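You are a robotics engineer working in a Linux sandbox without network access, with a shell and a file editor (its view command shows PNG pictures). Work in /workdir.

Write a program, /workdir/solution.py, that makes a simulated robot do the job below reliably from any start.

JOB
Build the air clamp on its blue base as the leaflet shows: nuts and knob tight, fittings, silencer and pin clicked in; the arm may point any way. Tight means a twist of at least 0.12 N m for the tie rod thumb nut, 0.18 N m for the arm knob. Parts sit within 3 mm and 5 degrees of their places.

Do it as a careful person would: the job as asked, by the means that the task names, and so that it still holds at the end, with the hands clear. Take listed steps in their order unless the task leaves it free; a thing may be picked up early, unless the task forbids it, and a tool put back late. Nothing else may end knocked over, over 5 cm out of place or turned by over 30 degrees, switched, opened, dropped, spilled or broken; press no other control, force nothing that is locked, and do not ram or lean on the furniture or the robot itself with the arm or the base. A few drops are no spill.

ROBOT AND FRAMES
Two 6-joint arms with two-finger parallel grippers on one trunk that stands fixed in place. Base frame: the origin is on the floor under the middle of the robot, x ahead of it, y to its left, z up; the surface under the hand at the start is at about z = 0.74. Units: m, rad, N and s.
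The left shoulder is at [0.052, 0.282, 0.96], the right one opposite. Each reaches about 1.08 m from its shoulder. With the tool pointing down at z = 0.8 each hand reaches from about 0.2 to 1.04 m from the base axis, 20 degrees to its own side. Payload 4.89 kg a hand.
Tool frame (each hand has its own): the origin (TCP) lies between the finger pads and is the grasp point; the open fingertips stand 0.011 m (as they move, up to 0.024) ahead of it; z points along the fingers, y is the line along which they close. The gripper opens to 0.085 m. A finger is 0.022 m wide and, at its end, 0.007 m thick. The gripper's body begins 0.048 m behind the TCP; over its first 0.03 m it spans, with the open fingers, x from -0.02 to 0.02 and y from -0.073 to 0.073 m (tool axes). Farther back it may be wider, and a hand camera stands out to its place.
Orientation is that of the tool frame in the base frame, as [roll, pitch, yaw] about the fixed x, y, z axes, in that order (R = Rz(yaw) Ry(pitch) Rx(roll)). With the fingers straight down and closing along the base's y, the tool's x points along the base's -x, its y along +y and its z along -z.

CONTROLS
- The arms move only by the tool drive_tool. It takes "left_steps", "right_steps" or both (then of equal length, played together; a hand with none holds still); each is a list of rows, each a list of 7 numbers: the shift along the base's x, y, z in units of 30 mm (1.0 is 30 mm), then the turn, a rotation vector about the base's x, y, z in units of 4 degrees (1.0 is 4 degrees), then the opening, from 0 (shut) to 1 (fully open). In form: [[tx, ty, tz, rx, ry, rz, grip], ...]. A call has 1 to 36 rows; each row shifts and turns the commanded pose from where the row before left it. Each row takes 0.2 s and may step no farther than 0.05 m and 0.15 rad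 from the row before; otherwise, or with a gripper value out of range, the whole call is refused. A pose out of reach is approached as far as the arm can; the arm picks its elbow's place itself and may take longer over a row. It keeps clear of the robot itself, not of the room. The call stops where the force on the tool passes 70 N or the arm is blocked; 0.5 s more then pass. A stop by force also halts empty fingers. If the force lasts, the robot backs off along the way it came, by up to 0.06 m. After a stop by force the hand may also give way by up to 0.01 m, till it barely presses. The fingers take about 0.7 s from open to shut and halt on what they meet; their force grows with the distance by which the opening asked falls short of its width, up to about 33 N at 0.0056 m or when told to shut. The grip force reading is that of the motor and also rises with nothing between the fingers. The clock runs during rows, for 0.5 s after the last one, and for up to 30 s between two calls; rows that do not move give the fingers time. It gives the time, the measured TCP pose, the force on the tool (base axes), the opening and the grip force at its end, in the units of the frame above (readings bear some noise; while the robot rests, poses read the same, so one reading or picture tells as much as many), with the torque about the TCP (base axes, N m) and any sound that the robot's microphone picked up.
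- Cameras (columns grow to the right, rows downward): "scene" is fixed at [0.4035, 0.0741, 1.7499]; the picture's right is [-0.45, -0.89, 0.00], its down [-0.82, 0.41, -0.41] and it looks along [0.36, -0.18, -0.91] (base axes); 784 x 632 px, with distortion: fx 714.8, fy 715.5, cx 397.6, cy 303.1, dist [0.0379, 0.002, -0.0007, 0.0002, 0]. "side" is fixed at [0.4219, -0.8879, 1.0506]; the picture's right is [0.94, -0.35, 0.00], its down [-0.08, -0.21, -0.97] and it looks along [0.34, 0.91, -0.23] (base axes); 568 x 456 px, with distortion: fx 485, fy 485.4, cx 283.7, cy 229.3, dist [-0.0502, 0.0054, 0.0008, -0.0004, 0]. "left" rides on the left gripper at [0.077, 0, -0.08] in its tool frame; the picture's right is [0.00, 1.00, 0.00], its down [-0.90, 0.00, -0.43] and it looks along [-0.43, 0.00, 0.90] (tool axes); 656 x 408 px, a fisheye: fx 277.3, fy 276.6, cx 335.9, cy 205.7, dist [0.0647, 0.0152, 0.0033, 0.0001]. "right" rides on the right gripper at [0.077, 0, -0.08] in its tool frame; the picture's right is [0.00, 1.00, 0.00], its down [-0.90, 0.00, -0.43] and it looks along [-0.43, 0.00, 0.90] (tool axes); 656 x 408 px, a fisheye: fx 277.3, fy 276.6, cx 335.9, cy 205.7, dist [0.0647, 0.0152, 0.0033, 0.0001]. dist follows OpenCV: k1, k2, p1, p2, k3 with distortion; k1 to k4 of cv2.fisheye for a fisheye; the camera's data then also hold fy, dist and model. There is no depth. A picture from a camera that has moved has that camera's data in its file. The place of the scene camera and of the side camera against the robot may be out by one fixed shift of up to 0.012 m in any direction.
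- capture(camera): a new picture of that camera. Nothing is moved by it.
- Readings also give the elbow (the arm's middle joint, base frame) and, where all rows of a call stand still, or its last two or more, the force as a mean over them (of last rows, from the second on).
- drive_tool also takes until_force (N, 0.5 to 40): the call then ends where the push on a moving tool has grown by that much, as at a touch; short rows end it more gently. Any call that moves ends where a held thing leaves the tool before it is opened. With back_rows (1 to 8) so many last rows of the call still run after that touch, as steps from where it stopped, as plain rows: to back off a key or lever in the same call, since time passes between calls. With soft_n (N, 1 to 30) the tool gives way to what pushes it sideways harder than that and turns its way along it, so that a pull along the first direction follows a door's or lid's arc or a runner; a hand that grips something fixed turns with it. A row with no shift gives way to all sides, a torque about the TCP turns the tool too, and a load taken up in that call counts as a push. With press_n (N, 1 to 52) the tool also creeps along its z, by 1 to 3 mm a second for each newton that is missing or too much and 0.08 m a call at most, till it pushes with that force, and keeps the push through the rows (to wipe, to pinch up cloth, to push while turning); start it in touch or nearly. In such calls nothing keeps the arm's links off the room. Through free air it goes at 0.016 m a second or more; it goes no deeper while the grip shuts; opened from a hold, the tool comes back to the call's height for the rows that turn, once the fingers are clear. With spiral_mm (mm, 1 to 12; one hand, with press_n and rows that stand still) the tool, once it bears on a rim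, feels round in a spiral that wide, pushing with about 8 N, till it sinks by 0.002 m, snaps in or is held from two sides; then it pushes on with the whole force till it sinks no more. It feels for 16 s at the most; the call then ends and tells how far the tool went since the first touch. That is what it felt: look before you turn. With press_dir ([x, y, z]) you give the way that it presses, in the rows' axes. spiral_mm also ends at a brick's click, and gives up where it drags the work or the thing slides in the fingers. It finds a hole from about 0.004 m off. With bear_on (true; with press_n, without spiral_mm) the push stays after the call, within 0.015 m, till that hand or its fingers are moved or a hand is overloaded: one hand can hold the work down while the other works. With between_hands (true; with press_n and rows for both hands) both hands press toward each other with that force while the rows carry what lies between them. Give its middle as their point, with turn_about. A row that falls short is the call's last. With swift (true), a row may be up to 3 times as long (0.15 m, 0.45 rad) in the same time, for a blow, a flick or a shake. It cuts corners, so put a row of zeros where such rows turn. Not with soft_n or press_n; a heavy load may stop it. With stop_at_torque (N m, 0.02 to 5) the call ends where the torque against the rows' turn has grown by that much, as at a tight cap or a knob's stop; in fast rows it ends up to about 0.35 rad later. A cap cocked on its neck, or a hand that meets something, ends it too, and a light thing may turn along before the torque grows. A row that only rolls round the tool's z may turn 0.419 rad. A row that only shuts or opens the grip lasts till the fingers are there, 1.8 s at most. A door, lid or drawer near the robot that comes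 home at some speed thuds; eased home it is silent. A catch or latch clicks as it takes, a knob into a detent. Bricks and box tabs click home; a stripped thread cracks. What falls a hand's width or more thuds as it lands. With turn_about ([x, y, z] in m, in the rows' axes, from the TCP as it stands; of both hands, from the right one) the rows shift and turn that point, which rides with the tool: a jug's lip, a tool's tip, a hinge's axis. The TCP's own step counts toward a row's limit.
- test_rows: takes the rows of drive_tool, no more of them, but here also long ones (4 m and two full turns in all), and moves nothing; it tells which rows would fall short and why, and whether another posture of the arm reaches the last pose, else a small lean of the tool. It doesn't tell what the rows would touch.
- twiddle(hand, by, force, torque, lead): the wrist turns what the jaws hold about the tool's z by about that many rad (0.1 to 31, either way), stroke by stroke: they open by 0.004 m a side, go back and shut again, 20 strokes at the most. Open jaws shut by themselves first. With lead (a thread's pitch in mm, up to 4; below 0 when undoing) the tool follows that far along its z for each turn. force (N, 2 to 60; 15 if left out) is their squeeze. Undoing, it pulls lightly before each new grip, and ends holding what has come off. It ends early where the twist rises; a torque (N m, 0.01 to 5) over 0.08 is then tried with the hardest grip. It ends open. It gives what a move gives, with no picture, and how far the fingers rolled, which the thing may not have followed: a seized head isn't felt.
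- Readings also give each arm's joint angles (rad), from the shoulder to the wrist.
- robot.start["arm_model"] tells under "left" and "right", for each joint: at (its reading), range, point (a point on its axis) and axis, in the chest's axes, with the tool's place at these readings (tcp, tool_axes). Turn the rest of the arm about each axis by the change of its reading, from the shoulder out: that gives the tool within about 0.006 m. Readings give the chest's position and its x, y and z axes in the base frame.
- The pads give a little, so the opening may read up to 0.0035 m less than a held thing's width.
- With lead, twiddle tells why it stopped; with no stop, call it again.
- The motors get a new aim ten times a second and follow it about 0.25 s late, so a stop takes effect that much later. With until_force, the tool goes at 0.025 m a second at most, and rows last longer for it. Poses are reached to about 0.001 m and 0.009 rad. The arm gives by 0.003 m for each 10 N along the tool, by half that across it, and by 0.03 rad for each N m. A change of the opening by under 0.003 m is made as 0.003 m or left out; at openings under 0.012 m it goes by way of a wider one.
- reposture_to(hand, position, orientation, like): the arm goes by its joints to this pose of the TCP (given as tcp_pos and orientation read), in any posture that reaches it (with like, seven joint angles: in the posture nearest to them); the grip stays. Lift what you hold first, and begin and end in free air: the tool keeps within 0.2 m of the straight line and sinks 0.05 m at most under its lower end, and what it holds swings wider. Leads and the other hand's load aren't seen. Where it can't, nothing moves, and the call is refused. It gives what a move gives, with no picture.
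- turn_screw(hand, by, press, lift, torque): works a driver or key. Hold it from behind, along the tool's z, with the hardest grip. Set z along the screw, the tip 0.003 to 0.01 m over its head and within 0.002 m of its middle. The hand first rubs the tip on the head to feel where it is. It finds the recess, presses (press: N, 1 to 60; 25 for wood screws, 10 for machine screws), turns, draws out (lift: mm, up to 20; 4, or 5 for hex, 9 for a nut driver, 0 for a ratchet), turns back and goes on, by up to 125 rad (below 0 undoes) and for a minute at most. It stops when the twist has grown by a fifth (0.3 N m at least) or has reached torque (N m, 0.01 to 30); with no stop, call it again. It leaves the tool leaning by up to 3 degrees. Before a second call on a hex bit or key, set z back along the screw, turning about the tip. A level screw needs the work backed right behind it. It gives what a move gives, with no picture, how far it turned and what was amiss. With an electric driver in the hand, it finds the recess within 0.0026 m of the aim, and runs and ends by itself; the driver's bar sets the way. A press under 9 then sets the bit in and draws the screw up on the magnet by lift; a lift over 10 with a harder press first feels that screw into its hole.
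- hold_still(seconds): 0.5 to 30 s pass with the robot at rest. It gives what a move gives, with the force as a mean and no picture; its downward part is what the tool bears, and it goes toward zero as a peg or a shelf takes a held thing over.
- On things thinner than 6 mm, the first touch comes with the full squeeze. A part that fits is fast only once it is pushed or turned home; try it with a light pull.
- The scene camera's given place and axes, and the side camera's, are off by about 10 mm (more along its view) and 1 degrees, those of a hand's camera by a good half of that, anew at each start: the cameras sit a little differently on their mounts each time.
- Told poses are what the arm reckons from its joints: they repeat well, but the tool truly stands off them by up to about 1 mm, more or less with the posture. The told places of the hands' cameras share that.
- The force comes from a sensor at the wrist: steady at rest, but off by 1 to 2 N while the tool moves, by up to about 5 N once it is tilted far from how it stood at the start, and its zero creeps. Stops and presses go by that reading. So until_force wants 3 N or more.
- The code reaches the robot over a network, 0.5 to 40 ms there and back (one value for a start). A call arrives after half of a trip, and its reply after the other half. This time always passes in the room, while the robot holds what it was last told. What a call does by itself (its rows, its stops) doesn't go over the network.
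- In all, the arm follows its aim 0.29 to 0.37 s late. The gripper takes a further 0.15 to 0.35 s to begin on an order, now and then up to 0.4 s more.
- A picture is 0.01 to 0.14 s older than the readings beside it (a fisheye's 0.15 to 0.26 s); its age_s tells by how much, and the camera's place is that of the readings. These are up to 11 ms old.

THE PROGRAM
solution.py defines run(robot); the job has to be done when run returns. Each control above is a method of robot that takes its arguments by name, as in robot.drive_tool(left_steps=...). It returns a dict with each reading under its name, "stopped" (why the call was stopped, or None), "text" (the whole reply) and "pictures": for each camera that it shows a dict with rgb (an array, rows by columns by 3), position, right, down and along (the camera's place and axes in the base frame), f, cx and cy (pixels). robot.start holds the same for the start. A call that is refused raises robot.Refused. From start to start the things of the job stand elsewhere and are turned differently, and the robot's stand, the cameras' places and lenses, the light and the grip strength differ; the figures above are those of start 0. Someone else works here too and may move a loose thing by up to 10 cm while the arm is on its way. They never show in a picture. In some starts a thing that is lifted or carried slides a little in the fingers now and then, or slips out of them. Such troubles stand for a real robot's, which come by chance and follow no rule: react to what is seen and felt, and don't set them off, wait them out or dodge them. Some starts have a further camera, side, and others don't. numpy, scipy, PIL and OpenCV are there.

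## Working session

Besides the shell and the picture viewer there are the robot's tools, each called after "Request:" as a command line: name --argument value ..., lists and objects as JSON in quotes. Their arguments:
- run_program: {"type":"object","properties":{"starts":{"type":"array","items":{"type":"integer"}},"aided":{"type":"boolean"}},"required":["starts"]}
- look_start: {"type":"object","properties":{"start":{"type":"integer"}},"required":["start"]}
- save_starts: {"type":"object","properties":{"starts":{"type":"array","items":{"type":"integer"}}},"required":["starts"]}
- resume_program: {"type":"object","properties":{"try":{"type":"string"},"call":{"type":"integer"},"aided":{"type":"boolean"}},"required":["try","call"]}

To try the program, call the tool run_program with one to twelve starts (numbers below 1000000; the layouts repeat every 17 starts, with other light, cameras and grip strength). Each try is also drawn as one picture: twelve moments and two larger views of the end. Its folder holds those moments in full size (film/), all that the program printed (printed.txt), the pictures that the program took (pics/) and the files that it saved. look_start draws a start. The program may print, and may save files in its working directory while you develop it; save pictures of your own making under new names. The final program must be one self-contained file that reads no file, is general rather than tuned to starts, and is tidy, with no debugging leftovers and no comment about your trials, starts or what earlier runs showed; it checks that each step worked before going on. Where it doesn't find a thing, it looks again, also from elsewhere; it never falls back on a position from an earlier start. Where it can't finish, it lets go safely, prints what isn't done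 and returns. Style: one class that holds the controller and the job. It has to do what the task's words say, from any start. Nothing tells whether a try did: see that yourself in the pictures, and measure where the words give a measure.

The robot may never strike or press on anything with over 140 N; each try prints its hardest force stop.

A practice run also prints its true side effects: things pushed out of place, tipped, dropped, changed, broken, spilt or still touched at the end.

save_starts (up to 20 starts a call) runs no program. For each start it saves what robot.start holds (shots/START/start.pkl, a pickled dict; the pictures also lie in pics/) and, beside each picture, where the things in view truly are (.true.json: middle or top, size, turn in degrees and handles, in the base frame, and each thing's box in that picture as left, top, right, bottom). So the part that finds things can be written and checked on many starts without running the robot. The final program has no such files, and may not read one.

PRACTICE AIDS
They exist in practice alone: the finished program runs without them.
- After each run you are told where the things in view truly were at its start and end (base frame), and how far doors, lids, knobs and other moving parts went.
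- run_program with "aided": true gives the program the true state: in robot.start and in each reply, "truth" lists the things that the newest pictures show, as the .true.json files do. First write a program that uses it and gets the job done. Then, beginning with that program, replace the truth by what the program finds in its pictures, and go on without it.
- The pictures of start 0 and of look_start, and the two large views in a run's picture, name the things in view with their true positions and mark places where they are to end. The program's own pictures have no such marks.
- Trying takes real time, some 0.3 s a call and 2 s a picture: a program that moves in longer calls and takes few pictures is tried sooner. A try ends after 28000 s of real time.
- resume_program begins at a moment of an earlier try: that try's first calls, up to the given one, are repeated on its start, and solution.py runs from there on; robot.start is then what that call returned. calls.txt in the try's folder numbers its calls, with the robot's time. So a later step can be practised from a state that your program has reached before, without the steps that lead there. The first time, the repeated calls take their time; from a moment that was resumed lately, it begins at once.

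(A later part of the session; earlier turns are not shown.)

View /workdir/v/a.png

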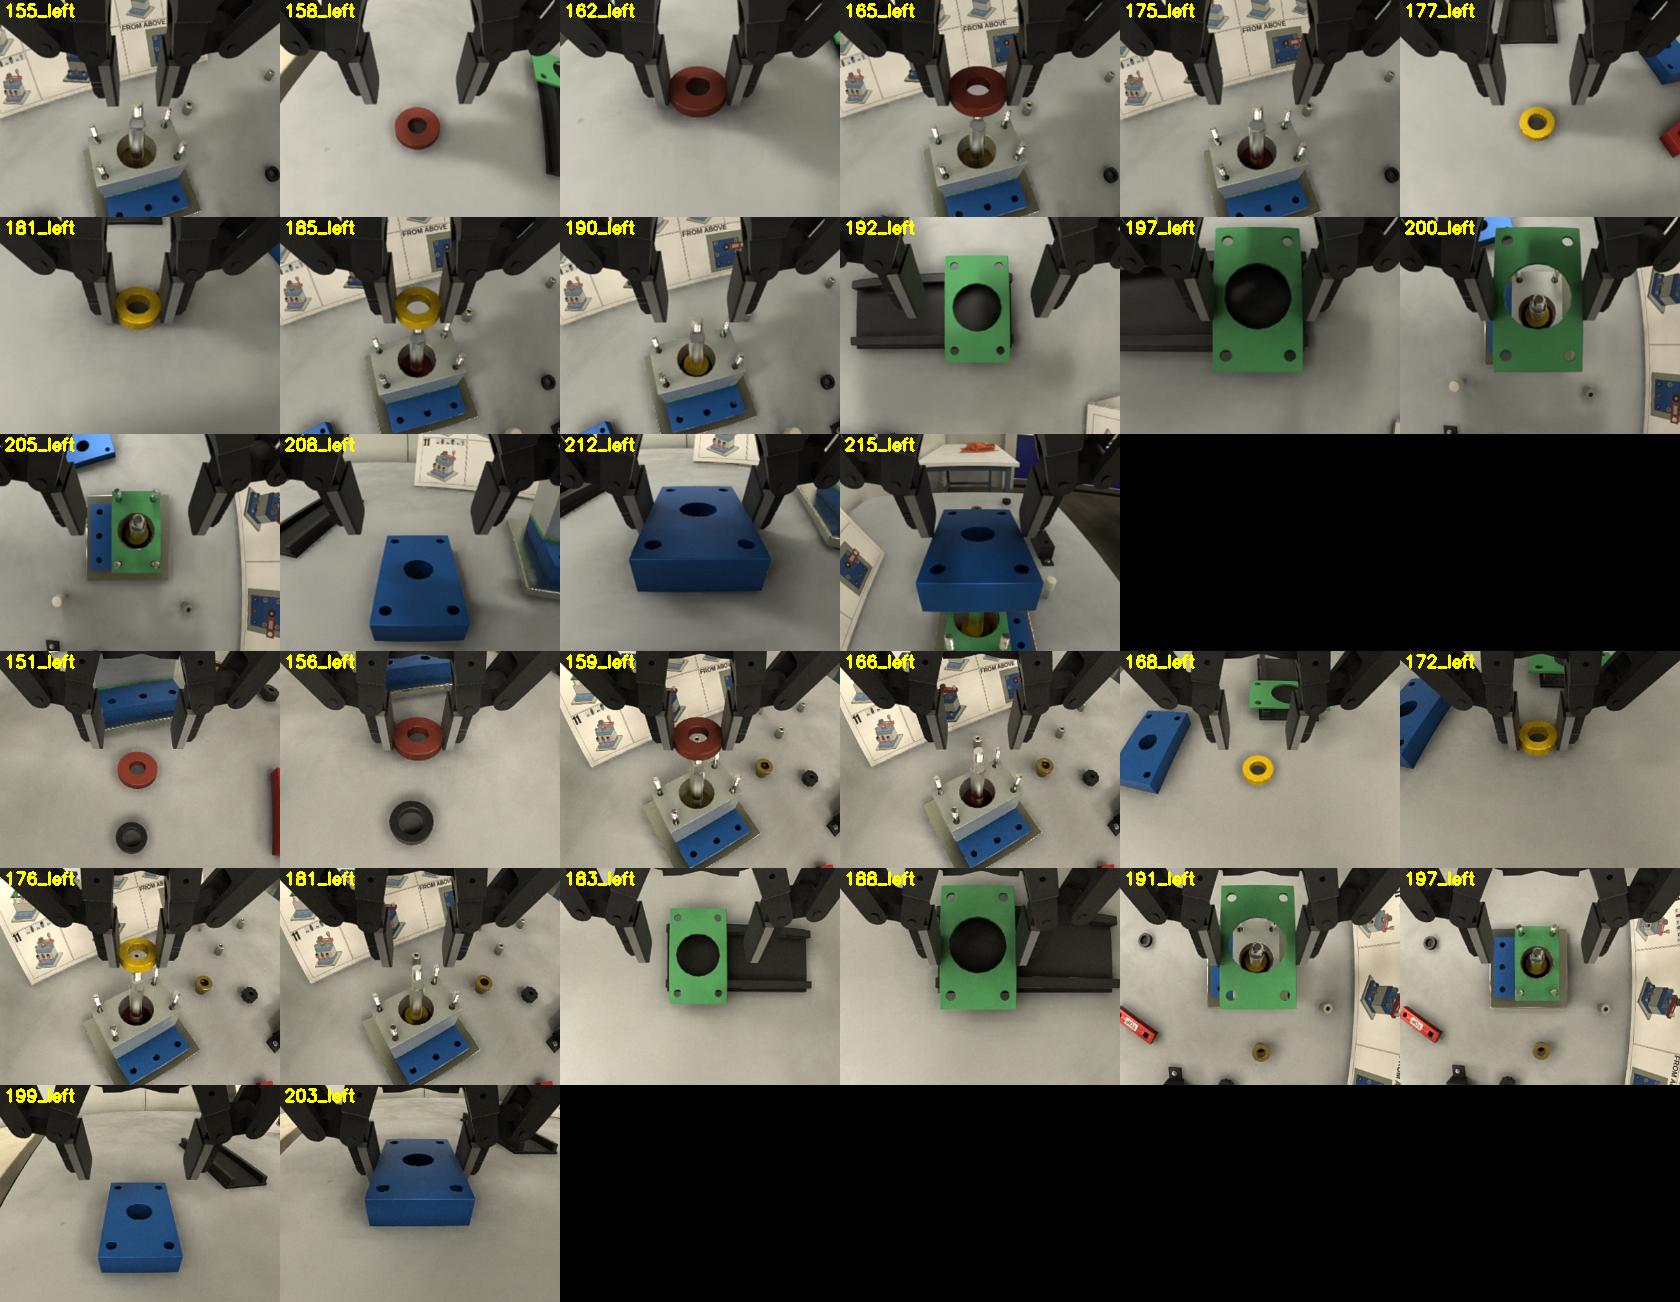

